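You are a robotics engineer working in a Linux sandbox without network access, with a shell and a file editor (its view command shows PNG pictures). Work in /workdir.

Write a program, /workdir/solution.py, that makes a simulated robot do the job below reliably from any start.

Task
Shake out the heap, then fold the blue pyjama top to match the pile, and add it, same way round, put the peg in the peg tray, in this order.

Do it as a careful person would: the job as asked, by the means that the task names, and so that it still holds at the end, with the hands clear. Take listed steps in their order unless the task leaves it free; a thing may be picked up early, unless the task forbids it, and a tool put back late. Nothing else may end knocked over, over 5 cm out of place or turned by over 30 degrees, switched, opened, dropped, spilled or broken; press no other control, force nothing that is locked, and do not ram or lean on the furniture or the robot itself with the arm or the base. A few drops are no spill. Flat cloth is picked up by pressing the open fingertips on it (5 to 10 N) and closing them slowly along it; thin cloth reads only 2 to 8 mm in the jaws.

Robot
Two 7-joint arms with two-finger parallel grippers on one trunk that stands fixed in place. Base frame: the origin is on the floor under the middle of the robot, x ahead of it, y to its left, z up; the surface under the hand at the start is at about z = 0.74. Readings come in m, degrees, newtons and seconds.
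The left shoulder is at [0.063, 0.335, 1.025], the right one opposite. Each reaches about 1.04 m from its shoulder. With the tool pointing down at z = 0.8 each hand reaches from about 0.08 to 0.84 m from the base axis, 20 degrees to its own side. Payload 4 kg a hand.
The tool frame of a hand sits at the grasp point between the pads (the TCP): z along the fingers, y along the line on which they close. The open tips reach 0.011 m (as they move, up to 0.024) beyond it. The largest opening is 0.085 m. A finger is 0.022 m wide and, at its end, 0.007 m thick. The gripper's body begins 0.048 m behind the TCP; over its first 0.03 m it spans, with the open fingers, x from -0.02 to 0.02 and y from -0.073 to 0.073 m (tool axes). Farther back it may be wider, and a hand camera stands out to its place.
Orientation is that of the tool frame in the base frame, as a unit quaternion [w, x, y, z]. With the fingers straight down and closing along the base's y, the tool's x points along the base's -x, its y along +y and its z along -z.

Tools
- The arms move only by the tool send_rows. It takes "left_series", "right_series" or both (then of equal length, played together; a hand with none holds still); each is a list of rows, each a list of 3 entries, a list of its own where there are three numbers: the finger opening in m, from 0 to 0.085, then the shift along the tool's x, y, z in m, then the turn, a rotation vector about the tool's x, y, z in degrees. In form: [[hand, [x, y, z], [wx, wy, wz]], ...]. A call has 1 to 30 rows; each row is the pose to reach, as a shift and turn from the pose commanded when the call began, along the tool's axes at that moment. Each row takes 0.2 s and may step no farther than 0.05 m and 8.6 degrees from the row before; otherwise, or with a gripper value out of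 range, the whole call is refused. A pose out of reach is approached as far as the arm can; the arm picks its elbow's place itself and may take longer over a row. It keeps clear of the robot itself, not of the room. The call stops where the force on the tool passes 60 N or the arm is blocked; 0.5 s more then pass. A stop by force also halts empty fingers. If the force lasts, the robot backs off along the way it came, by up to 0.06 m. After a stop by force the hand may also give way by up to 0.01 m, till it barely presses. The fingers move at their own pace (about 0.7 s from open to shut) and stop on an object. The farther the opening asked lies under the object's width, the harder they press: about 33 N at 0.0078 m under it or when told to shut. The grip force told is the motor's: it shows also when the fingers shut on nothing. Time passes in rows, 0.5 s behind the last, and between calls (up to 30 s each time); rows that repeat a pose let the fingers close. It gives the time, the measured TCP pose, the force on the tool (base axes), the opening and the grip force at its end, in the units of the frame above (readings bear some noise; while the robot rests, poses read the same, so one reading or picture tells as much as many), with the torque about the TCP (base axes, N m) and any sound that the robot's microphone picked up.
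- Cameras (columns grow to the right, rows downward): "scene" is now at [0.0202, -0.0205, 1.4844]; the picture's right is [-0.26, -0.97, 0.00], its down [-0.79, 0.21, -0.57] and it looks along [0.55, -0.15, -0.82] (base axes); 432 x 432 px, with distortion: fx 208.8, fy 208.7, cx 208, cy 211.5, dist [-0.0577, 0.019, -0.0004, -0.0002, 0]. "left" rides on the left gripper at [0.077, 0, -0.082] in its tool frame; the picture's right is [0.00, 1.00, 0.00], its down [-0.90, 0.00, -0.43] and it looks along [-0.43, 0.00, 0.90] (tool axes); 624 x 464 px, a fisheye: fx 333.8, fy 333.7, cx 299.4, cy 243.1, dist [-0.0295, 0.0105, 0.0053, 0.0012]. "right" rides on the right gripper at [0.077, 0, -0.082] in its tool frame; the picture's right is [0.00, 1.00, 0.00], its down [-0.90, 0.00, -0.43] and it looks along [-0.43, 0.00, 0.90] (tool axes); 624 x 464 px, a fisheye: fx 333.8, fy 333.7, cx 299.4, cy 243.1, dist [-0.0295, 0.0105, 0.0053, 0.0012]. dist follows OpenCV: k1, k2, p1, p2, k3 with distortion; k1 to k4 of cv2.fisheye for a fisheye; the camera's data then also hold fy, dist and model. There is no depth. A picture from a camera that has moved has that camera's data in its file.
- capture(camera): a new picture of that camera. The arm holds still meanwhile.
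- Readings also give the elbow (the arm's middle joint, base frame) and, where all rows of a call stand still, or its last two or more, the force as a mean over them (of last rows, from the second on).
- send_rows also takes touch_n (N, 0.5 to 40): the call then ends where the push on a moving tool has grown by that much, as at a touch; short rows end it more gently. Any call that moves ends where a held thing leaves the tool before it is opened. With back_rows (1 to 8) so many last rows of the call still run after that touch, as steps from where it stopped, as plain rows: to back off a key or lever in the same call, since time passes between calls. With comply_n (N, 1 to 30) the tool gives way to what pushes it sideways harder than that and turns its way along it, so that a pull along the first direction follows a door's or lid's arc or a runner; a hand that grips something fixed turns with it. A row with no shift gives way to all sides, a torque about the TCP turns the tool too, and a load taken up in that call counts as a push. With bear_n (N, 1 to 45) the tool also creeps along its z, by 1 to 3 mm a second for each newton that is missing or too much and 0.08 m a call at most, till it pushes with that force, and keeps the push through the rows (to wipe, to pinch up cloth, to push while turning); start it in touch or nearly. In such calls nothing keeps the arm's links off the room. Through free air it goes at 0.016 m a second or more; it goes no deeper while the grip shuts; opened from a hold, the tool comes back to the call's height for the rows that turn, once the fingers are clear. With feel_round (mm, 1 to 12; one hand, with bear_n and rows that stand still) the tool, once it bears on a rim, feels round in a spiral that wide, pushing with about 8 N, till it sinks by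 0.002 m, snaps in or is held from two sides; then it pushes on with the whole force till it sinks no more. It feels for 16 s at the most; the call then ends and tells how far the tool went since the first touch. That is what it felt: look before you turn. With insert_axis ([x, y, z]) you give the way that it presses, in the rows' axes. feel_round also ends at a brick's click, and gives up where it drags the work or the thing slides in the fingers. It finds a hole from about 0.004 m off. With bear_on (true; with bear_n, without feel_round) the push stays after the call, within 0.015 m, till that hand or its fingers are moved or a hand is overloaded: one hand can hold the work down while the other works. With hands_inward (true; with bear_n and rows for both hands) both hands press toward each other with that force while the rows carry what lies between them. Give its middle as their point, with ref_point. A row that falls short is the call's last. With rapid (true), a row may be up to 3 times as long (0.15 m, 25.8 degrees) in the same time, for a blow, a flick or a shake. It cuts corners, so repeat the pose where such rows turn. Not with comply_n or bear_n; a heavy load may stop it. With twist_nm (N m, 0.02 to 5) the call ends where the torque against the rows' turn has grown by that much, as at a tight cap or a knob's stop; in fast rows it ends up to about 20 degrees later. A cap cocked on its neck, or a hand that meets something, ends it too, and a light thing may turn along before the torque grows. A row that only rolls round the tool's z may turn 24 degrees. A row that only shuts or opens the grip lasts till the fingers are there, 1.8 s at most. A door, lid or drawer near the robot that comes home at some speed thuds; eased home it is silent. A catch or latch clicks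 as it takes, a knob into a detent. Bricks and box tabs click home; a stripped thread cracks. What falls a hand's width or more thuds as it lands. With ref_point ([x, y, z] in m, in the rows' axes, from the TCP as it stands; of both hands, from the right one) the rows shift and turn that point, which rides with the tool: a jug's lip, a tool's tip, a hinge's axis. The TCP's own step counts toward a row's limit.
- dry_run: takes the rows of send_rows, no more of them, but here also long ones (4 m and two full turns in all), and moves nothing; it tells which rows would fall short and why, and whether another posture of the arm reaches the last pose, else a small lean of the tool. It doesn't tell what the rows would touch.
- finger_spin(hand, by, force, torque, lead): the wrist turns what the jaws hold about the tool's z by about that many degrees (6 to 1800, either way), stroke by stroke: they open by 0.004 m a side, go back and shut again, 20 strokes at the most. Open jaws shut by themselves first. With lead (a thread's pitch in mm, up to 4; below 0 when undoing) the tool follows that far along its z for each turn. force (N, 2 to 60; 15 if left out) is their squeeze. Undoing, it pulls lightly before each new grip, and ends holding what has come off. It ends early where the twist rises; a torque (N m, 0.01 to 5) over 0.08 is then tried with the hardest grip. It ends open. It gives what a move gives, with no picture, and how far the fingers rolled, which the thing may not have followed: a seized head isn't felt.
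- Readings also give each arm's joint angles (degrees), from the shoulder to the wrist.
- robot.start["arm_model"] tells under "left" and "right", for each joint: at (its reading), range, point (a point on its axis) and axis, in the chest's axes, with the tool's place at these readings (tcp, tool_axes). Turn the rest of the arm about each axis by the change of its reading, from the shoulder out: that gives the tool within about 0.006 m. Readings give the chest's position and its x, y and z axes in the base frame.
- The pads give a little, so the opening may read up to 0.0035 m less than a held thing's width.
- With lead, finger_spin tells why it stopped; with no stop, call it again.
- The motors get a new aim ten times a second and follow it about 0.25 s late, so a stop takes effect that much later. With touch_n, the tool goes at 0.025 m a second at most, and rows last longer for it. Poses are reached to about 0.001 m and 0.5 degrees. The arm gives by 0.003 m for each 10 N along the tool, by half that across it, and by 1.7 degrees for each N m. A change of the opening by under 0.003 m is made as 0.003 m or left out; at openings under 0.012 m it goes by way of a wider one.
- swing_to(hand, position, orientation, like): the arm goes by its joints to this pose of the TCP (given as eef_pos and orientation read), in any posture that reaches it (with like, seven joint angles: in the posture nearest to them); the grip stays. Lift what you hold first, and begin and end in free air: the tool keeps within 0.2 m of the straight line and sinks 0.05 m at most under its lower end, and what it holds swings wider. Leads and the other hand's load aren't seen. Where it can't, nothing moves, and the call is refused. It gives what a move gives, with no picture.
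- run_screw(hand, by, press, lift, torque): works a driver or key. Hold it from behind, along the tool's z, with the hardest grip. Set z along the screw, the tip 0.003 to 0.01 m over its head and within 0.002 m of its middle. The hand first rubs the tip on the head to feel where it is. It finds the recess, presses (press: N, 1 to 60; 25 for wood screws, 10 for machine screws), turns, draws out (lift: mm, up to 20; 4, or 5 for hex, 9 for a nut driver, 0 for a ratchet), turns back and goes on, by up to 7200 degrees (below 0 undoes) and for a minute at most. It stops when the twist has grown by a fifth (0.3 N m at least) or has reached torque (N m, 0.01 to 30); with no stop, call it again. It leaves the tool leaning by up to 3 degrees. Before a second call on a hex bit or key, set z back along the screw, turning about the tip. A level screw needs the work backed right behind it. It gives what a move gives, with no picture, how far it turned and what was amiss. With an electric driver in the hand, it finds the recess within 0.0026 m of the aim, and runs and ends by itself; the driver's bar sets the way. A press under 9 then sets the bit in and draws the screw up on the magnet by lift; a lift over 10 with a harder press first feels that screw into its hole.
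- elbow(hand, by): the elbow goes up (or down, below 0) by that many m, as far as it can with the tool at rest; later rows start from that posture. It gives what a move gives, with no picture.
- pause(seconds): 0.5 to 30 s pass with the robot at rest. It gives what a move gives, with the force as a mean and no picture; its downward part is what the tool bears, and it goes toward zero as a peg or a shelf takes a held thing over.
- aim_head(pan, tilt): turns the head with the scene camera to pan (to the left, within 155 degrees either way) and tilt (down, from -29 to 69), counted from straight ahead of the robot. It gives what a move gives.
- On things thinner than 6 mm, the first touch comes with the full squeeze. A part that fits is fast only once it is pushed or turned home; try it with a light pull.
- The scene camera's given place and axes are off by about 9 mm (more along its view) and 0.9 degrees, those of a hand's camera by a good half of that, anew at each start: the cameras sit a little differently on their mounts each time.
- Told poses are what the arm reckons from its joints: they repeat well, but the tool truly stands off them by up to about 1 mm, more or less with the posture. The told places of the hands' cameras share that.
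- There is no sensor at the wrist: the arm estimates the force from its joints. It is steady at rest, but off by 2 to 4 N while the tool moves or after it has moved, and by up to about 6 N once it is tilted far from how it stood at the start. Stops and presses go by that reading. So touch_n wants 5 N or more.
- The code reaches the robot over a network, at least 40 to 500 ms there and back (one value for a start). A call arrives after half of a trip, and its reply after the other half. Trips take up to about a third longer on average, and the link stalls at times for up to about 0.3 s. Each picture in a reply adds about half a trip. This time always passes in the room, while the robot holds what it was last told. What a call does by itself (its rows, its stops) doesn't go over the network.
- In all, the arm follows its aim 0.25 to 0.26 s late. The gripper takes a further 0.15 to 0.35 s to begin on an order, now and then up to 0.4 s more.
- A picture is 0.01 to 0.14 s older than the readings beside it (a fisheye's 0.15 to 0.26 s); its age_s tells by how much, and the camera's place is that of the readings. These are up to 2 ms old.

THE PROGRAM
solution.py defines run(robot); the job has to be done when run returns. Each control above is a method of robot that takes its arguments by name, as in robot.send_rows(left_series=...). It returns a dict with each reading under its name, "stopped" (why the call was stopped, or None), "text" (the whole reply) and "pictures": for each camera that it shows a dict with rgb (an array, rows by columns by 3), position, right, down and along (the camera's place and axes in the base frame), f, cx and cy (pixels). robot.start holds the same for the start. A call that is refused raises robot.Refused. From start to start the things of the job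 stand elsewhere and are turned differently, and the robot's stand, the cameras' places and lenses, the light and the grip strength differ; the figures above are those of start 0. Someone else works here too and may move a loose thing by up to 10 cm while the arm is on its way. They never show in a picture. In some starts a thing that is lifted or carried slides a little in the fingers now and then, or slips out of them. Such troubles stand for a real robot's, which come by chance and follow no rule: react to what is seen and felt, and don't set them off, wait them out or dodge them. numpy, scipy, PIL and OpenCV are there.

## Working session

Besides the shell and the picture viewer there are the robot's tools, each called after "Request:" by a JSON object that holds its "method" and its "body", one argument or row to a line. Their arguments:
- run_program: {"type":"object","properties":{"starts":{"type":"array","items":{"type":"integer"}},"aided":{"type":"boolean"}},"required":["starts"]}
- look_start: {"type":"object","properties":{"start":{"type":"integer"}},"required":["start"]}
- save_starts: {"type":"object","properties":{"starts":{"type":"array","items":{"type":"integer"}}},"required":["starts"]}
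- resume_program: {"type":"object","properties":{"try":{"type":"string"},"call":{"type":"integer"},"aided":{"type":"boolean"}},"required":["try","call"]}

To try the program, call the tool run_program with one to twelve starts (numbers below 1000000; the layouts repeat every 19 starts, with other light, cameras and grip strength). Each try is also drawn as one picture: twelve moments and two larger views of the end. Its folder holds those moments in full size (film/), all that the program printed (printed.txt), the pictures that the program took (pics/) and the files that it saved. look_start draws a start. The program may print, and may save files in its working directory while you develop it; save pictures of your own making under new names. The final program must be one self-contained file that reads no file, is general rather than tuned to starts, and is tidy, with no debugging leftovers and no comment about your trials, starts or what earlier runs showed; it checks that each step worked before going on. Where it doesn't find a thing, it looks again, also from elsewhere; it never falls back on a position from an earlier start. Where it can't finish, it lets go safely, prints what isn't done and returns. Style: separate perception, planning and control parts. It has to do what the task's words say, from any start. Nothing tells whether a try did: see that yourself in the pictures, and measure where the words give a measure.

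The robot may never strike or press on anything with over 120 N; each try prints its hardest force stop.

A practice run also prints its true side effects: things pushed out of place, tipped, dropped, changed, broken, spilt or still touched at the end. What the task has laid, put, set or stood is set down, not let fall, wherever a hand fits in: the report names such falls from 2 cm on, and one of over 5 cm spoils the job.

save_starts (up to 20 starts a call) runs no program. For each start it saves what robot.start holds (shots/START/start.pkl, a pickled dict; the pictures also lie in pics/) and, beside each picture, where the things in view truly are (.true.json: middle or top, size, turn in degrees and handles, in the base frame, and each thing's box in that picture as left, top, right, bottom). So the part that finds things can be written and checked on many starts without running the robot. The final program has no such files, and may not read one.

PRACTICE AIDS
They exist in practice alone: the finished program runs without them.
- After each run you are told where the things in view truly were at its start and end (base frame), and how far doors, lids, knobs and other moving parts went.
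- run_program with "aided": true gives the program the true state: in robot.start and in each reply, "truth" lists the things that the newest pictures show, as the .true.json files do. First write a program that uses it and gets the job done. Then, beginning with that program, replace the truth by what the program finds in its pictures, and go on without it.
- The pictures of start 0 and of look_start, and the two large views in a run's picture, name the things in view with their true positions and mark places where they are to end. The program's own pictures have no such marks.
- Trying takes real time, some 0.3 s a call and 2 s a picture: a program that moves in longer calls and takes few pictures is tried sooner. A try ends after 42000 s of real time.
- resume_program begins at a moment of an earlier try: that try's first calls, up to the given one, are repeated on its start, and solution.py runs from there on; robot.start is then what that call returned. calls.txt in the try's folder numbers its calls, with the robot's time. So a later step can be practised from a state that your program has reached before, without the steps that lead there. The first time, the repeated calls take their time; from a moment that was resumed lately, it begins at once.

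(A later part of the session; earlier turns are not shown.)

```bash
cd /workdir && cat src/c_planning.py
```

```text
# -------------------------------------------------------------------------------------- planning

# Where a hand's fingertips go: its pinch, then the points it carries to, with the turn about the vertical at each.
# The jaws close along heading closing, give or take play. A rigid load keeps the lean that it was taken with.
# Step by step along the way the fingers are tilted by the rotation vector tilt.
Way = namedtuple('Way', 'points turns closing play rigid tilt', defaults=[False, np.zeros(3)])
# The tool's poses for a way (first over the pinch, last over the end) and the posture to begin in.
Route = namedtuple('Route', 'poses posture')
# What the top is taken by, and the points of its outline there; for the hem and the shoulders, the left hand's first.
Hold = namedtuple('Hold', 'kind points')


def fingers_down(yaw, lean=0.0):
    """Tool rotation(s): the jaws close along heading yaw + 90 and lean about that line."""
    yaw, lean = np.broadcast_arrays(yaw, lean)
    return Rotation.from_euler('ZY', np.stack([yaw, 180 + lean], -1), degrees=True)


def camera_pose(xy, height, yaw, pitch=0.0):
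    """Tool pose that holds the hand camera over a point, with that point in the free part of the picture."""
    rotation = Rotation.from_euler('y', -pitch, degrees=True) * fingers_down(yaw, 11)
    return above(xy, height) - rotation.apply(CAMERA), rotation


class Arm:
    """Kinematic model of one arm; every method works on a batch of postures."""

    RADII = np.array([0.05] * 3 + [0.07] + [0.05] * 4 + [0.055] + [0.045] * 3 + [0.03] * 2 + [0.02, 0.03, 0.04])
    TIP_BALL = 14
    COMFORT = np.array([30, 30, 30, 12, 40, 14, 25])    # joint margins below which a posture costs
    REACH = 0.3, 0.675                                  # easy distances of the wrist from the shoulder

    def __init__(self, start, hand):
        model = start['arm_model'][hand]
        chest, axes = np.array(start['chest position']), np.array(start['chest axes']).T
        self.side = SIDE[hand]
        self.rest = np.array(model['at'])
        self.low, self.high = np.array(model['range']).T
        self.low[3], self.high[3], self.low[5] = 18, self.high[3] + 4, -5    # no straight elbow or wrist
        self.points = np.array(model['point']) @ axes.T + chest
        self.axes = np.array(model['axis']) @ axes.T
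        self.axes /= length(self.axes)[:, None]
        self.tcp = axes @ model['tcp'] + chest
        self.tool = axes @ np.array(model['tool_axes']).T
        self.shoulder = self.points[1]
        self.hand_length = length(self.tcp - self.points[5]) + TIP

    def forward(self, joints):
        """TCP, tool axes, joint places and joint axes."""
        turn, shift = np.tile(np.eye(3), (len(joints), 1, 1)), np.zeros((len(joints), 3))
        points, axes = [], []
        for angles, point, axis in zip(np.radians(joints - self.rest).T, self.points, self.axes):
            points.append(turn @ point + shift)
            axes.append(turn @ axis)
            turn = turn @ Rotation.from_rotvec(angles[:, None] * axis).as_matrix()
            shift = points[-1] - turn @ point
        return turn @ self.tcp + shift, turn @ self.tool, np.stack(points, 1), np.stack(axes, 1)

    def follow(self, joints, position, rotation, steps=2):
        """Postures that the arm takes when it goes to nearby poses with the least joint motion."""
        for _ in range(steps):
            tcp, tool, points, axes = self.forward(joints)
            error = np.hstack([position - tcp, 0.3 * (rotation * Rotation.from_matrix(tool).inv()).as_rotvec()])
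            rates = np.concatenate([np.cross(axes, tcp[:, None] - points), 0.3 * axes], 2)
            step = (rates @ np.linalg.solve(rates.transpose(0, 2, 1) @ rates + 2e-4 * np.eye(6), error[..., None]))[..., 0]
            joints = joints + np.degrees(step) / np.maximum(1, 2 * np.abs(step).max(1))[:, None]
        return joints

    def posture(self, position, rotation, swivel):
        """Elbow-up postures for poses, with the elbow swung outward by swivel degrees."""
        bearing = heading((position - self.shoulder).T)
        yaw = heading(rotation.apply([0, 1, 0]).T) - 90
        roll = -self.side * wrapped(yaw - bearing - 180)
        joints = np.tile([0.0, 30, 0, 85, 0, 65, 0], (len(position), 1))
        joints[:, 0], joints[:, 2], joints[:, 4] = -self.side * bearing - 0.9 * swivel, -1.1 * swivel, 0.6 * swivel
        joints[:, 6] = np.clip(roll - 0.3 * swivel, -160, 160)
        return self.follow(joints, position, rotation, 12)

    def balls(self, joints):
        """Middles of the balls (of RADII) that stand for the links, the gripper and its camera."""
        tcp, tool, points, _ = self.forward(joints)
        x, y, z = tool.transpose(2, 0, 1)
        shoulder, elbow, wrist = points[:, 1], points[:, 3], points[:, 5]
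        return np.stack([shoulder + (elbow - shoulder) * t for t in (0.4, 0.6, 0.8, 1)]
                        + [elbow + (wrist - elbow) * t for t in (0.2, 0.4, 0.6, 0.8, 1)]
                        + [tcp - z * back for back in (0.24, 0.17, 0.11)]
                        + [tcp - z * 0.06 + y * out for out in (-0.03, 0.03)]
                        + [tcp, tcp - z * 0.09 + x * 0.077, tcp - z * 0.17 + x * 0.05], 1)

    def within_reach(self, tip, rotation):
        """The rotations, leant to or from the shoulder as little as lets the fingertips reach a point."""
        leans = np.array(sorted(range(-39, 72, 3), key=abs))
        tilts = Rotation.from_rotvec(leans[:, None] * np.r_[unit(heading(tip - self.shoulder) - 90), 0], degrees=True)
        wrists = tip - self.hand_length * np.einsum('lij,nj->nli', tilts.as_matrix(), rotation.apply(UP))
        distances = length(wrists - self.shoulder)
        return tilts[np.abs(distances - distances.clip(*self.REACH)).argmin(1)] * rotation

    def vantage(self, xy, height, yaw=None, pitch=20):
        """A camera pose over a point, or as near to it as the arm easily reaches."""
        for share in np.arange(0, 0.8, 0.02):
            pose = camera_pose(xy + share * (self.shoulder[:2] - xy), height, 180 - 90 * self.side if yaw is None else yaw, pitch)
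            if length(pose[0] - pose[1].apply(UP) * (self.hand_length - TIP) - self.shoulder) < self.REACH[1]:
                break
        return pose


class Room:
    """What stands on the table, and the free lane in front of the robot in which the top is folded."""

    def __init__(self, edge, outlines, top, pile):
        self.edge, self.pile = edge, pile
        self.others = distance_to(outlines & (GRID_XY[..., 0] > edge + 0.03) & (top.distance > 0.06) & (pile.patch.distance > 0.08))
        cut = np.vstack([spaced(line, 0.02) * (1, side) for line in CUT.values() for side in (1, -1)])
        self.lane = max(np.arange(-0.1, 0.225, 0.01),
                        key=lambda y: min(self.clearance(Frame(edge + 0.46, y, 180).world(cut)).min(), 0.025) - 0.1 * abs(y - 0.03))
        self.hem_x = max(0.7, edge + 0.455)

    def clearance(self, xy):
        """Distance from the other things and from the board under the pile."""
        return np.minimum(sample(self.others, xy) + 0.01, sample(self.pile.patch.distance, xy) - 0.035)

    def support(self, xy):
        """Height of what cloth lies on at a point."""
        return self.pile.height if sample(self.pile.patch.distance, [xy])[0] < 0.012 else 0.0

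    def spot(self, x, gap=0.0):
        """The point at x nearest to the lane round which hands that far apart come down freely."""
        def cost(y):
            return abs(y - self.lane) + 5 * np.maximum(0, 0.04 - self.clearance([(x, y - gap / 2), (x, y + gap / 2)])).sum()

        return np.array([x, min(self.lane + np.arange(-0.1, 0.11, 0.01), key=cost)])

    def gaps(self, balls):
        """Free space round the balls of an arm; things of unknown height count as 0.1 tall."""
        heights = balls[..., 2] - TABLE_Z
        over_table = heights + (np.arange(len(Arm.RADII)) == Arm.TIP_BALL)
        return np.minimum.reduce([over_table, np.maximum(sample(self.others, balls[..., :2]) - 0.01, heights - 0.1),
                                  np.maximum(sample(self.pile.patch.distance, balls[..., :2]), heights - self.pile.height)]) - Arm.RADII


class Planner:
    """Chooses how the hands are held along their ways: clear of joint limits, the room and each other."""

    Option = namedtuple('Option', 'cost balls route')

    def __init__(self, arms, room):
        self.arms, self.room = arms, room

    def options(self, hand, way):
        """The cheapest routes for one hand."""
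        arm = self.arms[hand]
        offsets = [yaw for yaw in range(0, 360, 30) if abs(wrapped(yaw, 180)) <= way.play]
        leans = [(0, 1)] + list(product((-36, -24, -12, 12, 24, 36), (1,) if way.rigid else (1, 0)))
        offset, lean, kept, swivel = np.array([(o, *l, s) for o, l, s in product(offsets, leans, (0, 25, 50))], float).T
        points = [way.points[0] + 0.17 * UP, *way.points, way.points[-1] + 0.17 * UP]
        poses = []
        for index, (point, turn) in enumerate(zip(points, [0, *way.turns, way.turns[-1]])):
            tilt = Rotation.from_rotvec(way.tilt * np.clip((index - 1) / (len(way.points) - 1), 0, 1), degrees=True)
            rotation = tilt * fingers_down(way.closing - 90 + offset + turn, lean * kept if index > 1 else lean)
            if index in (0, len(points) - 1) or (index > 1 and not way.rigid):
                rotation = arm.within_reach(point, rotation)
            lowest_edge = 0.011 * np.abs(rotation.apply([1, 0, 0])[:, 2:])
            poses.append((point - TIP * rotation.apply(UP) + lowest_edge * UP, rotation))
        postures = joints = arm.posture(*poses[0], swivel)
        strain, balls = 0, []
        for (start, first), (end, last) in zip(poses, poses[1:]):
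            for t in (0.3, 0.65, 1):
                position = start + (end - start) * t
                joints = arm.follow(joints, position, first * Rotation.from_rotvec((first.inv() * last).as_rotvec() * t))
                balls.append(arm.balls(joints))
                margins = np.minimum(joints - arm.low, arm.high - joints)
                strain = np.maximum(strain, (np.maximum(0, 1 - margins / arm.COMFORT) ** 2).sum(1)
                                    + 300 * np.maximum(0, length(balls[-1][:, arm.TIP_BALL] - position) - 0.002))
        balls = np.stack(balls, 1).astype(np.float32)
        costs = (strain + np.maximum(0, 0.6 - self.room.gaps(balls).min((1, 2)) / 0.025) ** 2 + (lean / 45) ** 2 + swivel / 400
                 + (wrapped(offset, 180) / max(way.play, 1)) ** 2 * (0.5 if way.play < 90 else 0.1))
        return [self.Option(costs[i], balls[i], Route([(p[i], r[int(i)]) for p, r in poses], postures[i]))
                for i in np.argsort(costs)[:48]]

    def cheapest(self, ways):
        """Cost and routes for the ways of one hand or of both."""
        options = {hand: self.options(hand, way) for hand, way in ways.items()}
        best, routes = np.inf, None
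        for choice in sorted(product(*options.values()), key=lambda choice: sum(option.cost for option in choice)):
            cost = sum(option.cost for option in choice)
            if cost > best:
                break
            if len(choice) == 2:
                gap = (length(choice[0].balls[:, :, None] - choice[1].balls[:, None]) - Arm.RADII[:, None] - Arm.RADII).min()
                cost += 1.5 * max(0, 1 - gap / 0.05) ** 2
            if cost < best:
                best, routes = cost, {hand: option.route for hand, option in zip(options, choice)}
        return best, routes

    def routes(self, alternatives, limit=6):
        """Routes per hand for the cheapest of some sets of ways."""
        cost, routes = min(map(self.cheapest, alternatives), key=lambda plan: plan[0], default=(np.inf, None))
        if cost > limit:
            raise Failed('the arms cannot reach there')
        return routes


def ready_to_fold(room, lie, least_fit):
    """The top's frame if it lies flat on its front in the lane, collar toward the robot; else None."""
    body, fit = fit_body(lie.top, lie.frame)
    placed = abs(wrapped(body.angle - 180)) < 20 and length(body.origin - (room.hem_x, room.lane)) < 0.09
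    return body if placed and fit > least_fit and not lie.top.shows_print() else None


def open_edges(lie):
    """The holds by an edge of the top whose both ends lie open, the most promising first.

    An edge that hung free lies flat, so each of them opens the next: a side, the shoulders, the hem.
    """
    if lie.top.area < 0.07:
        return []
    sides = (1, -1) if lie.top.shows_print() else (-1, 1)    # of the left and the right hand, to lay the top on its front
    (hems, hem_gaps), (shoulders, shoulder_gaps), (cuffs, cuff_gaps) = (
        zip(*(lie.corner(name, side) for side in sides)) for name in ('hem', 'shoulder', 'cuff'))
    hem_open = (max(hem_gaps) < 0.035 and length(hems[0] - hems[1]) > 0.268
                and min(lie.shows('hem', side, 0.02) for side in sides) > 0.6)
    by_hem = [Hold('hem', hems)] if hem_open else []
    by_shoulders = [Hold('shoulders', shoulders)] if max(shoulder_gaps) < 0.075 and length(shoulders[0] - shoulders[1]) > 0.2 else []
    by_side = [Hold('side', (hems[i], cuffs[i])) for i in np.argsort(np.add(hem_gaps, cuff_gaps))
               if hem_gaps[i] < 0.04 and cuff_gaps[i] < 0.07 and lie.shows('side', sides[i], 0.02) > 0.6]
    if hem_open and abs(turn_to_face(hems)) > 125:
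        return by_side + [Hold('hem', hems[::-1])] + by_shoulders
    return by_hem + (by_shoulders + by_side if max(shoulder_gaps) < 0.03 else by_side + by_shoulders)


def turn_to_face(points):
    """The turn that brings the first of two points to the left of the second."""
    return wrapped(90 - heading(points[0] - points[1]))


def possible_holds(lie, done):
    """The holds to shake the top out by, best first; done lists the kinds that were used before."""
    top = lie.top
    repeated = [kind for kind in done[-1:] if kind == 'side' or done[-2:] == [kind] * 2]
    holds = [hold for hold in open_edges(lie) if hold.kind not in repeated] if 'tip' in done[-8:] else []
    ends = top.outline[top.outline[:, 0].argmin()], max(outer_tips(top), key=lambda tip: tip[0])
    if done[-1:] == ['tip']:
        return holds + [Hold('ends', ends)] * bool(length(ends[0] - ends[1]) > 0.36) + [Hold('tip', ends[1:]), Hold('tip', ends[:1])]
    return holds + [Hold('tip', [tip]) for tip in outer_tips(top)]


def pair_ways(grips, closing, play, stations):
    """Ways for two hands that hold cloth between them; a station is (middle, turn, gap, height)."""
    across = heading(grips['left'] - grips['right'])
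    return {hand: Way([grips[hand]] + [above(middle + SIDE[hand] * gap / 2 * unit(across + turn), height)
                                       for middle, turn, gap, height in stations],
                      [0] + [station[1] for station in stations], closing, play) for hand in HANDS}


def raising(grips, goal, gap):
    """Three stations that lift the cloth clear to a goal, where the hands are side by side."""
    middle, line = (grips['left'] + grips['right'])[:2] / 2, grips['left'] - grips['right']
    turn = turn_to_face([grips[hand] for hand in HANDS])
    return [(0.9 * middle + 0.1 * goal, 0.1 * turn, min(gap, length(line)), 0.19),
            (0.45 * middle + 0.55 * goal, 0.55 * turn, gap, 0.38), (goal, turn, gap, 0.5)]


def grip_at(room, xy, height):
    return above(xy, room.support(xy) + height)


def ways_by_one_tip(room, top, hold):
    """Lift the top by a tip and drag it out toward the robot."""
    grip = top.inside(hold.points[0], 0.045)
    hang = room.spot(room.edge + 0.28)
    points = [grip_at(room, grip, 0.012), above(0.7 * grip + 0.3 * hang, 0.27), above(hang, 0.57)]
    points += [above(room.spot(room.edge + x), height) for x, height in ((0.56, 0.46), (0.4, 0.25), (0.08, 0.015))]
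    return [{hand: Way(points, [0] * len(points), heading(grip - hold.points[0]), 90)} for hand in HANDS]


def ways_by_two_points(room, top, hold):
    """Lift the top by two points, stretch it and lay it out toward the robot."""
    orders = [order for order in (hold.points, hold.points[::-1]) if abs(turn_to_face(order)) < 125]
    alternatives = []
    for order in orders[:1 if hold.kind == 'shoulders' else 2]:
        grips = {hand: grip_at(room, top.inside(point, 0.045), 0.008) for hand, point in zip(HANDS, order)}
        line = grips['left'] - grips['right']
        widest = 0.48 if hold.kind == 'ends' else min(length(line) + 0.07, 0.48)
        aside = (0, 0.02 * (1 if order is hold.points else -1) * (hold.kind == 'side'))    # the collar lies beyond the cuff
        stations = raising(grips, room.spot(room.edge + 0.3), min(length(line), 0.4) - 0.015)
        hang, turn = stations[-1][:2]
        stations += [(hang, turn, widest, 0.5), (room.spot(room.edge + 0.55) + aside, turn, widest, 0.39),
                     (room.spot(room.edge + 0.37) + aside, turn, widest, 0.23), (room.spot(room.edge + 0.1, widest) + aside, turn, widest, 0.013)]
        alternatives.append(pair_ways(grips, heading(line) + 90, 90, stations))
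    return alternatives


def ways_by_hem(room, top, hold):
    """Lift the top by its hem and lay it down away from the robot."""
    grips = {hand: grip_at(room, top.inside(point, 0.05), 0.005) for hand, point in zip(HANDS, hold.points)}
    line = grips['left'] - grips['right']
    gap = max(length(line), 0.255) + 0.004
    stations = raising(grips, np.array([room.hem_x - 0.42, room.lane]), gap)
    stations += [(np.array([room.hem_x - back, room.lane]), stations[-1][1], gap, height)
                 for back, height in ((0.45, 0.44), (0.27, 0.31), (0.0, 0.012))]
    return [pair_ways(grips, heading(line) + 90, 60, stations)]


def plan_shake(planner, lie, done):
    """The best hold that the arms can reach, with their routes."""
    holds = possible_holds(lie, done)
    for limit, hold in product((2.5, 6), holds):
        ways = {'tip': ways_by_one_tip, 'hem': ways_by_hem}.get(hold.kind, ways_by_two_points)
        with suppress(Failed):
            return hold.kind, planner.routes(ways(planner.room, lie.top, hold), limit)
    raise Failed('the arms cannot reach the top')


def fold_way(start, direction, travel, heights, play, tilt):
    """An arc from a pinch to a release; the fingers tip over with the cloth, so that its edge falls flat."""
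    points = [above(start + unit(direction) * travel * (1 - np.cos(t * np.pi)) / 2,
                    np.interp(t, (0, 1), heights) + 0.4 * travel * np.sin(t * np.pi)) for t in (0, 0.25, 0.5, 0.75, 1)]
    return Way(points, [0] * len(points), direction, play, tilt=tilt * np.r_[unit(direction + 90), 0])


def ways_to_fold_side(room, top, body, side):
    """Fold a side in at half the pile's width, by the hem's corner and the sleeve's tip."""
    opening, inset = EDGE_PINCH
    uw = body.local(top.points) * (1, side)
    outermost = uw[np.argmax(np.where(uw[:, 0] > 0.26, uw @ (0.3, 1), -1))]
    sleeve = uw[length(uw - outermost) < 0.04, 0].mean().clip(0.29, 0.35)
    ways = []
    for u, release, play in ((0.022, 0.02, 30), (sleeve, 0.028, 60)):
        w = (side * top.span(body, 0, u)).max() - inset
        w -= np.clip(opening / 2 - room.clearance([body.world((u, side * w))])[0], 0, 0.04)
        travel = 2 * (w - inset) - room.pile.size[1]    # closing the jaws draws some cloth in
        if travel < 0.02:
            raise Failed('the top is too narrow to fold')
        ways.append(fold_way(body.world((u, side * w)), body.angle - 90 * side, travel, (0.004, release), play, 43))
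    return [dict(zip(HANDS, order)) for order in (ways, ways[::-1])]


def end_grips(top, frame, inward, sideways):
    """Places (u, w) near both corners of the end from which u runs, by the hand that is nearer."""
    start = frame.local(top.outline)[:, 0].min()
    across = top.span(frame, 0, start + 0.035) + (sideways, -sideways)
    hands = HANDS if abs(wrapped(frame.angle)) > 90 else HANDS[::-1]
    return {hand: np.array([top.span(frame, 1, w)[0] + inward, w]) for hand, w in zip(hands, across)}


def ways_to_fold_in_half(top, strip):
    """Bring the hem up to just short of the collar."""
    end = strip.local(top.outline)[:, 0].max() - 0.03
    return [{hand: fold_way(strip.world(grip), strip.angle, end - grip[0], (0.007, 0.03), 30, 25)
             for hand, grip in end_grips(top, strip, EDGE_PINCH[1] + 0.002, 0.026).items()}]


def ways_to_pile(room, top, packet, size, aim):
    """Lift the packet by its fold, set its collar on the pile and lay the rest down front up, at aim in the pile's frame."""
    pile = room.pile
    grips = {hand: grip_at(room, packet.world(grip), 0.015) for hand, grip in end_grips(top, packet, 0.012, 0.028).items()}
    middle, gap = (grips['left'] + grips['right'])[:2] / 2, length(grips['left'] - grips['right'])
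    turn, hang, ahead = wrapped(pile.frame.angle - packet.angle, 180), size[0] - 0.032, unit(packet.angle)
    end = 0.025 - size[0] / 2
    stations = [(middle + 0.05 * ahead, 0, gap, room.support(middle) + 0.12), (middle + 0.12 * ahead, 0, gap, pile.height + hang + 0.04)]
    stations += [(pile.frame.world(aim + (u, 0)), turn, gap, pile.height + height) for u, height in
                 ((0.123, hang + 0.04), (0.103, hang - 0.005), (0.013, 0.62 * hang), (end + 0.03, 0.05), (end, 0.018))]
    return [pair_ways(grips, packet.angle, 30, stations)]


def ways_for_peg(peg, tray):
    """Take the peg across its middle and bring it low over the tray's rim, to lie along the tray."""
    start, goal = peg.rectangle()[0], tray.rectangle()[0]
    points = [above(start.origin, 0.003), above(start.origin, 0.075), above(goal.origin, 0.075), above(goal.origin, 0.003)]
    turn = wrapped(goal.angle - start.angle, 180)
    return [{hand: Way(points, [0, 0, by, by], start.angle + 90, 0, rigid=True)}
            for hand in HANDS for by in (turn, turn - np.copysign(180, turn))]
```

```bash
cd /workdir && cat src/d_control.py src/e_task.py
```

```text
# --------------------------------------------------------------------------------------- control

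class Hands:
    """Moves the hands through poses of the base frame and takes their cameras' pictures."""

    def __init__(self, robot):
        self.robot, self.reading = robot, robot.start
        self.arms = {hand: Arm(robot.start, hand) for hand in HANDS}
        self.aim = {hand: self.measured(hand) for hand in HANDS}
        self.opening = {hand: min(self.width(hand), OPEN) for hand in HANDS}
        self.mount_error = {hand: np.zeros(6) for hand in HANDS}

    def call(self, tool, **arguments):
        try:
            reply = getattr(self.robot, tool)(**arguments)
        except self.robot.Refused as refusal:
            raise Failed(f'{tool} was refused: {refusal}') from None
        self.reading = {**self.reading, **reply}
        return reply

    def measured(self, hand):
        return (np.array(self.reading[hand + '_eef_pos']),
                Rotation.from_quat(np.roll(self.reading[hand + '_orientation'], -1)))

    def fingertips(self, hand):
        position, rotation = self.measured(hand)
        return position + TIP * rotation.apply(UP)

    def width(self, hand):
        return self.reading[hand + '_gripper_width']

    def holds(self, hand):
        return self.opening[hand] == 0 and self.width(hand) > 0.0008

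    def is_at(self, hand, pose, near=0.003, turned=1.0):
        position, rotation = self.measured(hand)
        return length(position - pose[0]) < near and np.degrees((rotation.inv() * pose[1]).magnitude()) < turned

    def picture(self, hand):
        camera = dict(self.call('capture', camera=hand)['pictures'][hand])
        camera['position'] = np.array(camera['position'])
        camera['axes'] = np.array([camera[name] for name in ('right', 'down', 'along')])
        camera['clear'] = clear_pixels(camera, *self.measured(hand), self.width(hand))
        return remounted(camera, self.mount_error[hand])

    def swing(self, hand, pose, posture=None):
        """Take an empty hand through free air to a pose."""
        position, rotation = pose
        if posture is None:
            if self.is_at(hand, pose):
                return
            posture = self.arms[hand].posture(position[None], Rotation.concatenate([rotation]), np.array([10.0]))[0]
        self.call('swing_to', hand=hand, position=position.tolist(),
                  orientation=np.roll(rotation.as_quat(), 1).tolist(), like=posture.tolist())
        self.aim[hand] = self.measured(hand)
        if not self.is_at(hand, pose, 0.01, 3):
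            raise Failed(f'the {hand} arm was stopped on its way')

    def rest_pose(self, hand):
        return self.arms[hand].vantage(np.array([0.42, 0.4 * SIDE[hand]]), 0.5, pitch=10)

    def go(self, goals):
        """Swing the hands to (pose, posture) goals; a hand without one rests at its side. If one is in the way, it gives room."""
        rests = [(hand, (self.rest_pose(hand), None)) for hand in HANDS]
        idle = [rest for rest in rests if rest[0] not in goals]
        busy = sorted(goals.items(), key=lambda goal: -goal[1][0][0][0])
        orders = [idle + busy, busy[::-1] + idle, rests + busy, rests[::-1] + busy[::-1]]
        for order in orders:
            try:
                for hand, goal in order:
                    self.swing(hand, *goal)
                return
            except Failed:
                if order is orders[-1]:
                    raise

    def look_from(self, hand, pose):
        self.go({hand: (pose, None)})
        self.set_opening({hand: OPEN})
        return self.picture(hand)

    def send(self, rows, **options):
        """Play rows of (position, rotation, opening) per hand. Returns whether they ran to their end."""
        for first in range(0, len(next(iter(rows.values()))), 30):
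            parts = {hand: series[first:first + 30] for hand, series in rows.items()}
            arguments = {}
            for hand, part in parts.items():
                origin, back = self.aim[hand][0], self.aim[hand][1].inv()
                arguments[hand + '_series'] = [
                    [float(opening), back.apply(position - origin).tolist(), (back * rotation).as_rotvec(degrees=True).tolist()]
                    for position, rotation, opening in part]
            stopped = self.call('send_rows', **arguments, **options)['stopped']
            arrived = not stopped
            for hand, part in parts.items():
                position, rotation, self.opening[hand] = part[-1]
                if 'bear_n' in options and not stopped:
                    push = rotation.apply(UP)
                    self.aim[hand] = position + push * ((self.measured(hand)[0] - position) @ push + 0.002), rotation
                else:
                    arrived &= self.is_at(hand, part[-1], 0.025, 12)
                    self.aim[hand] = (position, rotation) if self.is_at(hand, part[-1]) and not stopped else self.measured(hand)
            if not arrived:
                return False
        return True

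    def move(self, poses, step=0.045, opening=None, **options):
        """Take hands together in straight lines through their lists of poses."""
        rows = {hand: [] for hand in poses}
        last = {hand: self.aim[hand] for hand in poses}
        for goals in zip(*poses.values()):
            legs = {hand: (goal[0] - last[hand][0], (last[hand][1].inv() * goal[1]).as_rotvec())
                    for hand, goal in zip(poses, goals)}
            count = max(int(max(length(shift) / step, np.degrees(length(turn)) / 8)) + 1 for shift, turn in legs.values())
            for hand, (shift, turn) in legs.items():
                rows[hand] += [(last[hand][0] + shift * t, last[hand][1] * Rotation.from_rotvec(turn * t),
                                self.opening[hand] if opening is None else opening) for t in np.arange(1, count + 1) / count]
            last = dict(zip(poses, goals))
        return self.send(rows, **options)

    def shift(self, shifts, **options):
        return self.move({hand: [(self.aim[hand][0] + by, self.aim[hand][1])] for hand, by in shifts.items()}, **options)

    def set_opening(self, openings):
        rows = {hand: [(*self.aim[hand], opening)] for hand, opening in openings.items() if abs(opening - self.opening[hand]) > 0.002}
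        if rows:
            self.send(rows)

    def reach(self, routes, opening):
        self.set_opening(dict.fromkeys(routes, opening))
        self.go({hand: (route.poses[0], route.posture) for hand, route in routes.items()})

    def pinch(self, routes, opening):
        """Press the open fingertips on the cloth and close them slowly along it."""
        self.reach(routes, opening)
        empty = list(routes)
        for opening in (opening, opening + 0.008, opening + 0.016):
            if not (self.move({hand: [routes[hand].poses[1]] for hand in empty}, step=0.03, opening=opening)
                    and self.send({hand: [(*self.aim[hand], opening * share) for share in (1, 1, 0.5, 0)] for hand in empty}, bear_n=7)):
                raise Failed('a hand was stopped on its way down to the cloth')
            empty = [hand for hand in empty if not 0.0011 < self.width(hand) < 0.022]
            if not empty:
                return
            self.shift(dict.fromkeys(empty, 0.025 * UP))
            self.set_opening(dict.fromkeys(empty, opening + 0.008))
        raise Failed('the fingers got no hold on the cloth')

    def carry(self, routes, first, last=-1, step=0.045):
        """Follow a part of the routes with a load."""
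        arrived = self.move({hand: route.poses[first:last] for hand, route in routes.items()}, step)
        self.check_hold(routes)
        if not arrived:
            raise Failed('the hands were stopped with their load')

    def lift(self, routes, step=0.045):
        """Begin to carry; if the cloth slips from a hand, put it back."""
        try:
            self.carry(routes, 2, 3, step)
        except Failed:
            self.move({hand: [(route.poses[1][0] + 0.01 * UP, route.poses[1][1])] for hand, route in routes.items()}, step)
            raise

    def check_hold(self, hands):
        for hand in hands:
            if not self.holds(hand):
                raise Failed(f'the {hand} hand lost its hold')

    def shake(self, hands, stroke):
        self.send({hand: [(self.aim[hand][0] + np.multiply(stroke, out), self.aim[hand][1], 0) for out in (1, 1, 0, 0) * 2]
                   for hand in hands}, rapid=True)
        self.check_hold(hands)

    def stretch(self, routes, index):
        """Part the hands toward a pose of their routes till the cloth is taut. Gives routes that keep that gap."""
        self.move({hand: [route.poses[index]] for hand, route in routes.items()}, step=0.005, touch_n=5)
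        self.check_hold(routes)
        return {hand: route._replace(poses=[(position + self.aim[hand][0] - route.poses[index][0], rotation)
                                            for position, rotation in route.poses]) for hand, route in routes.items()}

    def release(self, routes, opening=0.032, stroke=None):
        """Open, stroke the cloth's edge flat if asked, draw the fingers back along their length and rise."""
        self.set_opening(dict.fromkeys(routes, opening))
        if stroke is not None:
            self.shift(dict.fromkeys(routes, np.r_[stroke, 0]), step=0.015)
        self.move({hand: [(self.aim[hand][0] - 0.035 * self.aim[hand][1].apply(UP), self.aim[hand][1]), route.poses[-1]]
                   for hand, route in routes.items()})

    def fold_over(self, routes, direction):
        """Take an edge of the cloth and lay it over."""
        self.pinch(routes, EDGE_PINCH[0])
        self.lift(routes, step=0.025)
        self.carry(routes, 3, step=0.03)
        self.release(routes, 0.022, 0.012 * unit(direction))

    def raise_hand(self, hand, height):
        """Bring the fingertips straight up to a height, if they are lower."""
        rise = TABLE_Z + height - self.fingertips(hand)[2]
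        if rise > 0.005:
            self.shift({hand: rise * UP})

    def lower_to(self, hand, tip):
        """Bring the fingertips to a point, with the fingers as upright as they reach."""
        rotation = fingers_down([heading(self.aim[hand][1].apply([0, 1, 0])) - 90])
        rotation = self.arms[hand].within_reach(tip, rotation)[0]
        return tip - TIP * rotation.apply(UP), rotation


# ------------------------------------------------------------------------------------------ task

SHAKES, FOLDS = 30, 5    # how often these are tried at most


class Job:
    """The steps of the job; each looks at what it did before the next begins."""

    VIEWPOINTS = np.array([(0.45, 0.1), (0.45, -0.35), (0.45, 0.4), (0.45, -0.6), (0.7, 0.2), (0.7, -0.4), (0.3, -0.1)])

    def __init__(self, robot):
        self.hands = Hands(robot)
        self.room = self.planner = None

    def find(self, name, near, altitude=0.58, height=None):
        """The patch of a thing: looked for round a point first, then all over the table."""
        found = None
        for xy in (np.asarray(near), *self.VIEWPOINTS):
            for _ in range(3):
                hand = 'left' if xy[1] > (-0.08 if name == 'top' else 0.08) else 'right'
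                camera = self.hands.look_from(hand, self.hands.arms[hand].vantage(xy + (0, 0.02 * SIDE[hand]), altitude))
                patch = View(camera, height or LOOKS[name].height).find(name)
                if not patch:
                    break
                found = patch if not found or patch.whole or patch.area > found.area else found
                if patch.whole and length(patch.middle - xy) < 0.3 * altitude:
                    return patch
                xy = patch.better_viewpoint()
            if found:
                return found
            altitude = 0.58
        raise Failed(f'the {name} is nowhere to be seen')

    def calibrate(self, hand, name, xy, others):
        """Learn how a hand's camera sits from views of a thing and from other poses. Gives the corrected pictures."""
        arm = self.hands.arms[hand]
        xy = xy + 0.04 * unit(heading(arm.shoulder[:2] - xy))
        poses = others + [camera_pose(xy, 0.45, 180 + arm.side * turn) for turn in (70, -110)]
        cameras = [self.hands.look_from(hand, pose) for pose in poses]
        self.hands.mount_error[hand] = mount_error(cameras, name)
        return [remounted(camera, self.hands.mount_error[hand]) for camera in cameras]

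    def survey(self):
        """Calibrate both hand cameras and map the table."""
        left, right = (self.hands.arms[hand] for hand in HANDS)
        xy = self.find('pile', self.VIEWPOINTS[1]).middle
        cameras = self.calibrate('right', 'pile', xy, [right.vantage(xy + (dx, 0), 0.45, pitch=5) for dx in (-0.07, 0.12)])
        piles = [View(camera, LOOKS['pile'].height).find('pile') for camera in cameras]
        if not all(piles):
            raise Failed('the pile does not show from all sides')
        pile = read_pile(self.find('pile', piles[-1].middle, 0.45, outline_height(*piles[:2])))
        xy = self.find('top', self.VIEWPOINTS[0]).middle
        cameras = self.calibrate('left', 'top', xy, [left.vantage(xy + (0.14, 0.12), 0.55), left.vantage(xy - (0.14, 0), 0.45, pitch=0)])
        edge = np.vstack([View(camera, 0).table_edge() for camera in cameras])
        if not len(edge):
            raise Failed("the table's edge does not show")
        self.room = Room(np.median(edge[:, 0]), View(cameras[0], 0).sharp_outlines(), self.find('top', xy), pile)
        self.planner = Planner(self.hands.arms, self.room)

    def look(self):
        return self.find('top', (self.room.hem_x - 0.22, self.room.lane))

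    def look_at_pile(self):
        pile = self.room.pile
        self.room.pile = read_pile(self.find('pile', pile.frame.origin, 0.45, pile.patch.view.height))

    def let_go(self):
        """Lay down the cloth that the hands hold, over the lane, and lift them clear."""
        hands = self.hands
        holding = [hand for hand in HANDS if hands.holds(hand)]
        empty = [hand for hand in HANDS if hand not in holding]
        hands.set_opening({hand: 0.04 for hand in empty if hands.opening[hand] < 0.03})
        for hand in empty:
            hands.raise_hand(hand, 0.17)
        tips = {hand: hands.fingertips(hand) for hand in holding}
        if any(tip[2] - TABLE_Z > self.room.support(tip[:2]) + 0.04 for tip in tips.values()):
            middle = np.mean(list(tips.values()), 0)
            for hand in empty:
                hands.shift({hand: (0, 0.15 * SIDE[hand], 0)})
                with suppress(Failed):
                    hands.swing(hand, hands.rest_pose(hand))
            stations = (above(self.room.spot(self.room.edge + 0.35), max(middle[2] - TABLE_Z, 0.3)),
                        above(self.room.spot(self.room.edge + 0.15), 0.03))
            hands.move({hand: [hands.lower_to(hand, station + (tip - middle) * (0.6, 0.6, 0)) for station in stations]
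                        for hand, tip in tips.items()})
        hands.set_opening(dict.fromkeys(holding, 0.04))
        for hand in holding:
            hands.raise_hand(hand, 0.17)

    def shake_out(self, kind, routes):
        """Lift the top, shake it and lay it down again."""
        hands = self.hands
        hands.pinch(routes, 0.03 if kind == 'hem' else 0.033)
        hanging = 4 if kind == 'tip' else 5
        hands.lift(routes)
        hands.carry(routes, 3, hanging)
        if kind not in ('tip', 'hem'):
            routes = hands.stretch(routes, hanging)
            hanging += 1
        hands.shake(routes, (0.05, 0, -0.03) if kind == 'hem' else (0, 0, -0.1))
        hands.carry(routes, hanging)
        hands.release(routes)

    def spread_out(self, done):
        """Shake the top out till it lies flat on its front, collar toward the robot. Gives its patch and frame."""
        for attempt in range(SHAKES):
            try:
                lie = Lie(self.look())
                body = done and ready_to_fold(self.room, lie, 0.6 if attempt < 12 else 0.35)
                if body:
                    return lie.top, body
                kind, routes = plan_shake(self.planner, lie, done)
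                done.append(kind)
                self.shake_out(kind, routes)
            except Failed:
                self.let_go()
        raise Failed('the top never lay flat')

    def fold(self, top, body):
        """Fold the sides in and the hem up. Gives the packet's patch and the heading of its collar."""
        half = self.room.pile.size[1] / 2
        for side in (1, -1):
            self.hands.fold_over(self.planner.routes(ways_to_fold_side(self.room, top, body, side)), body.angle - 90 * side)
            top = self.look()
            if side == 1:
                body = fit_body(top, body, side)[0]
            edges = [(side * top.span(body, 0, u)).max() for u in np.linspace(0.04, 0.36, 9)]
            if max(edges) > half + 0.022 or min(edges) < half - 0.03:
                raise Failed('a side did not fold in straight')
        self.hands.fold_over(self.planner.routes(ways_to_fold_in_half(top, top.rectangle(body.angle)[0])), body.angle)
        top = self.find('top', body.world((0.33, 0)), 0.5, 0.015)
        if not is_neat(top, body.angle, self.room.pile):
            raise Failed('the packet is not neat')
        return top, body.angle

    def add_to_pile(self, top, collar):
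        """Lay the packet on the pile, and lay it anew while it is not square on it."""
        aim = np.zeros(2)
        for _ in range(3):
            routes = self.planner.routes(ways_to_pile(self.room, top, *top.rectangle(collar), aim))
            self.hands.pinch(routes, 0.04)
            self.hands.carry(routes, 2, 5)
            self.hands.carry(routes, 5, step=0.03)
            self.hands.release(routes)
            pile = self.room.pile
            top = self.find('top', pile.frame.origin, 0.45, pile.height + 0.015)
            collar = pile.frame.angle
            if not (is_neat(top, collar, pile) and top.shows_print()):
                raise Failed('the packet came undone on the pile')
            edges = pile.frame.local(top.outline)
            edges = np.array([edges.min(0) + pile.size / 2, edges.max(0) - pile.size / 2])
            if np.abs(edges).max() < 0.019:
                return
            aim = aim - 0.7 * edges.mean(0).clip(-0.03, 0.03)
        raise Failed('the packet does not lie square on the pile')

    def fold_and_pile(self):
        self.survey()
        shakes = []
        for attempts_left in range(FOLDS - 1, -1, -1):
            flat = self.spread_out(shakes)
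            try:
                packet = self.fold(*flat)
                self.look_at_pile()
                return self.add_to_pile(*packet)
            except Failed:
                if not attempts_left:
                    raise
                self.let_go()

    def move_peg(self, peg, tray):
        """Take the peg and set it down in the tray, looking last thing before each descent."""
        hands = self.hands
        routes = self.planner.routes(ways_for_peg(peg, tray))
        (hand, route), = routes.items()
        over, grip, lifted, brought, floor, _ = route.poses
        hands.reach(routes, 0.05)
        if not View(hands.picture(hand), peg.view.height).still_shows('peg', peg):
            raise Failed('the peg has been moved')
        hands.move({hand: [(grip[0] + 0.025 * UP, grip[1])]})
        hands.move({hand: [grip]}, step=0.005, touch_n=8)
        if not hands.is_at(hand, grip, 0.006, 3):
            raise Failed('the fingers met something over the peg')
        hands.set_opening({hand: 0})
        try:
            if not 0.008 < hands.width(hand) < 0.028:
                raise Failed('the fingers missed the peg')
            hands.carry(routes, 2, 4, step=0.03)
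            if not View(hands.picture(hand), tray.view.height).still_shows('tray', tray):
                raise Failed('the tray has been moved')
            if not self.set_down(hand, floor):
                raise Failed('the peg met something over the tray')
        except Failed:
            if hands.holds(hand):
                hands.raise_hand(hand, 0.075)
                hands.move({hand: [lifted]}, step=0.03)
                self.set_down(hand, grip)
            raise
        hands.release(routes, 0.036)

    def set_down(self, hand, pose):
        """Lower the peg till it rests. Returns whether it got down to the table or to a thin floor on it."""
        self.hands.move({hand: [(pose[0] + 0.04 * UP, pose[1])]}, step=0.02)
        for _ in range(2):
            self.hands.move({hand: [pose]}, step=0.005, touch_n=6)
            if self.hands.is_at(hand, pose, 0.009, 3):
                return True
        return False

    def put_peg_away(self):
        peg, tray, problem = (self.VIEWPOINTS[1],) * 2 + (None,)
        for _ in range(8):
            patches = self.find('tray', tray, 0.4), self.find('peg', peg, 0.4)
            tray, peg = (patch.middle for patch in patches)
            if (sample(patches[0].distance, patches[1].outline) < 0).all():
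                return
            try:
                self.move_peg(*patches[::-1])
                peg = tray
            except Failed as failure:
                problem = failure
                self.hands.set_opening({hand: 0.036 for hand in HANDS if self.hands.opening[hand] == 0})
                self.let_go()
        raise Failed(f'the peg is not in the tray: {problem}')


def run(robot):
    job = Job(robot)
    steps = [('shaking out the top, folding it and adding it to the pile', job.fold_and_pile),
             ('putting the peg in its tray', job.put_peg_away)]
    try:
        while steps:
            steps[0][1]()
            steps.pop(0)
    except Failed as failure:
        print(f'Not done: {"; ".join(name for name, _ in steps)} ({failure}).')
    with suppress(Failed):
        job.let_go()
        job.hands.go({})
```

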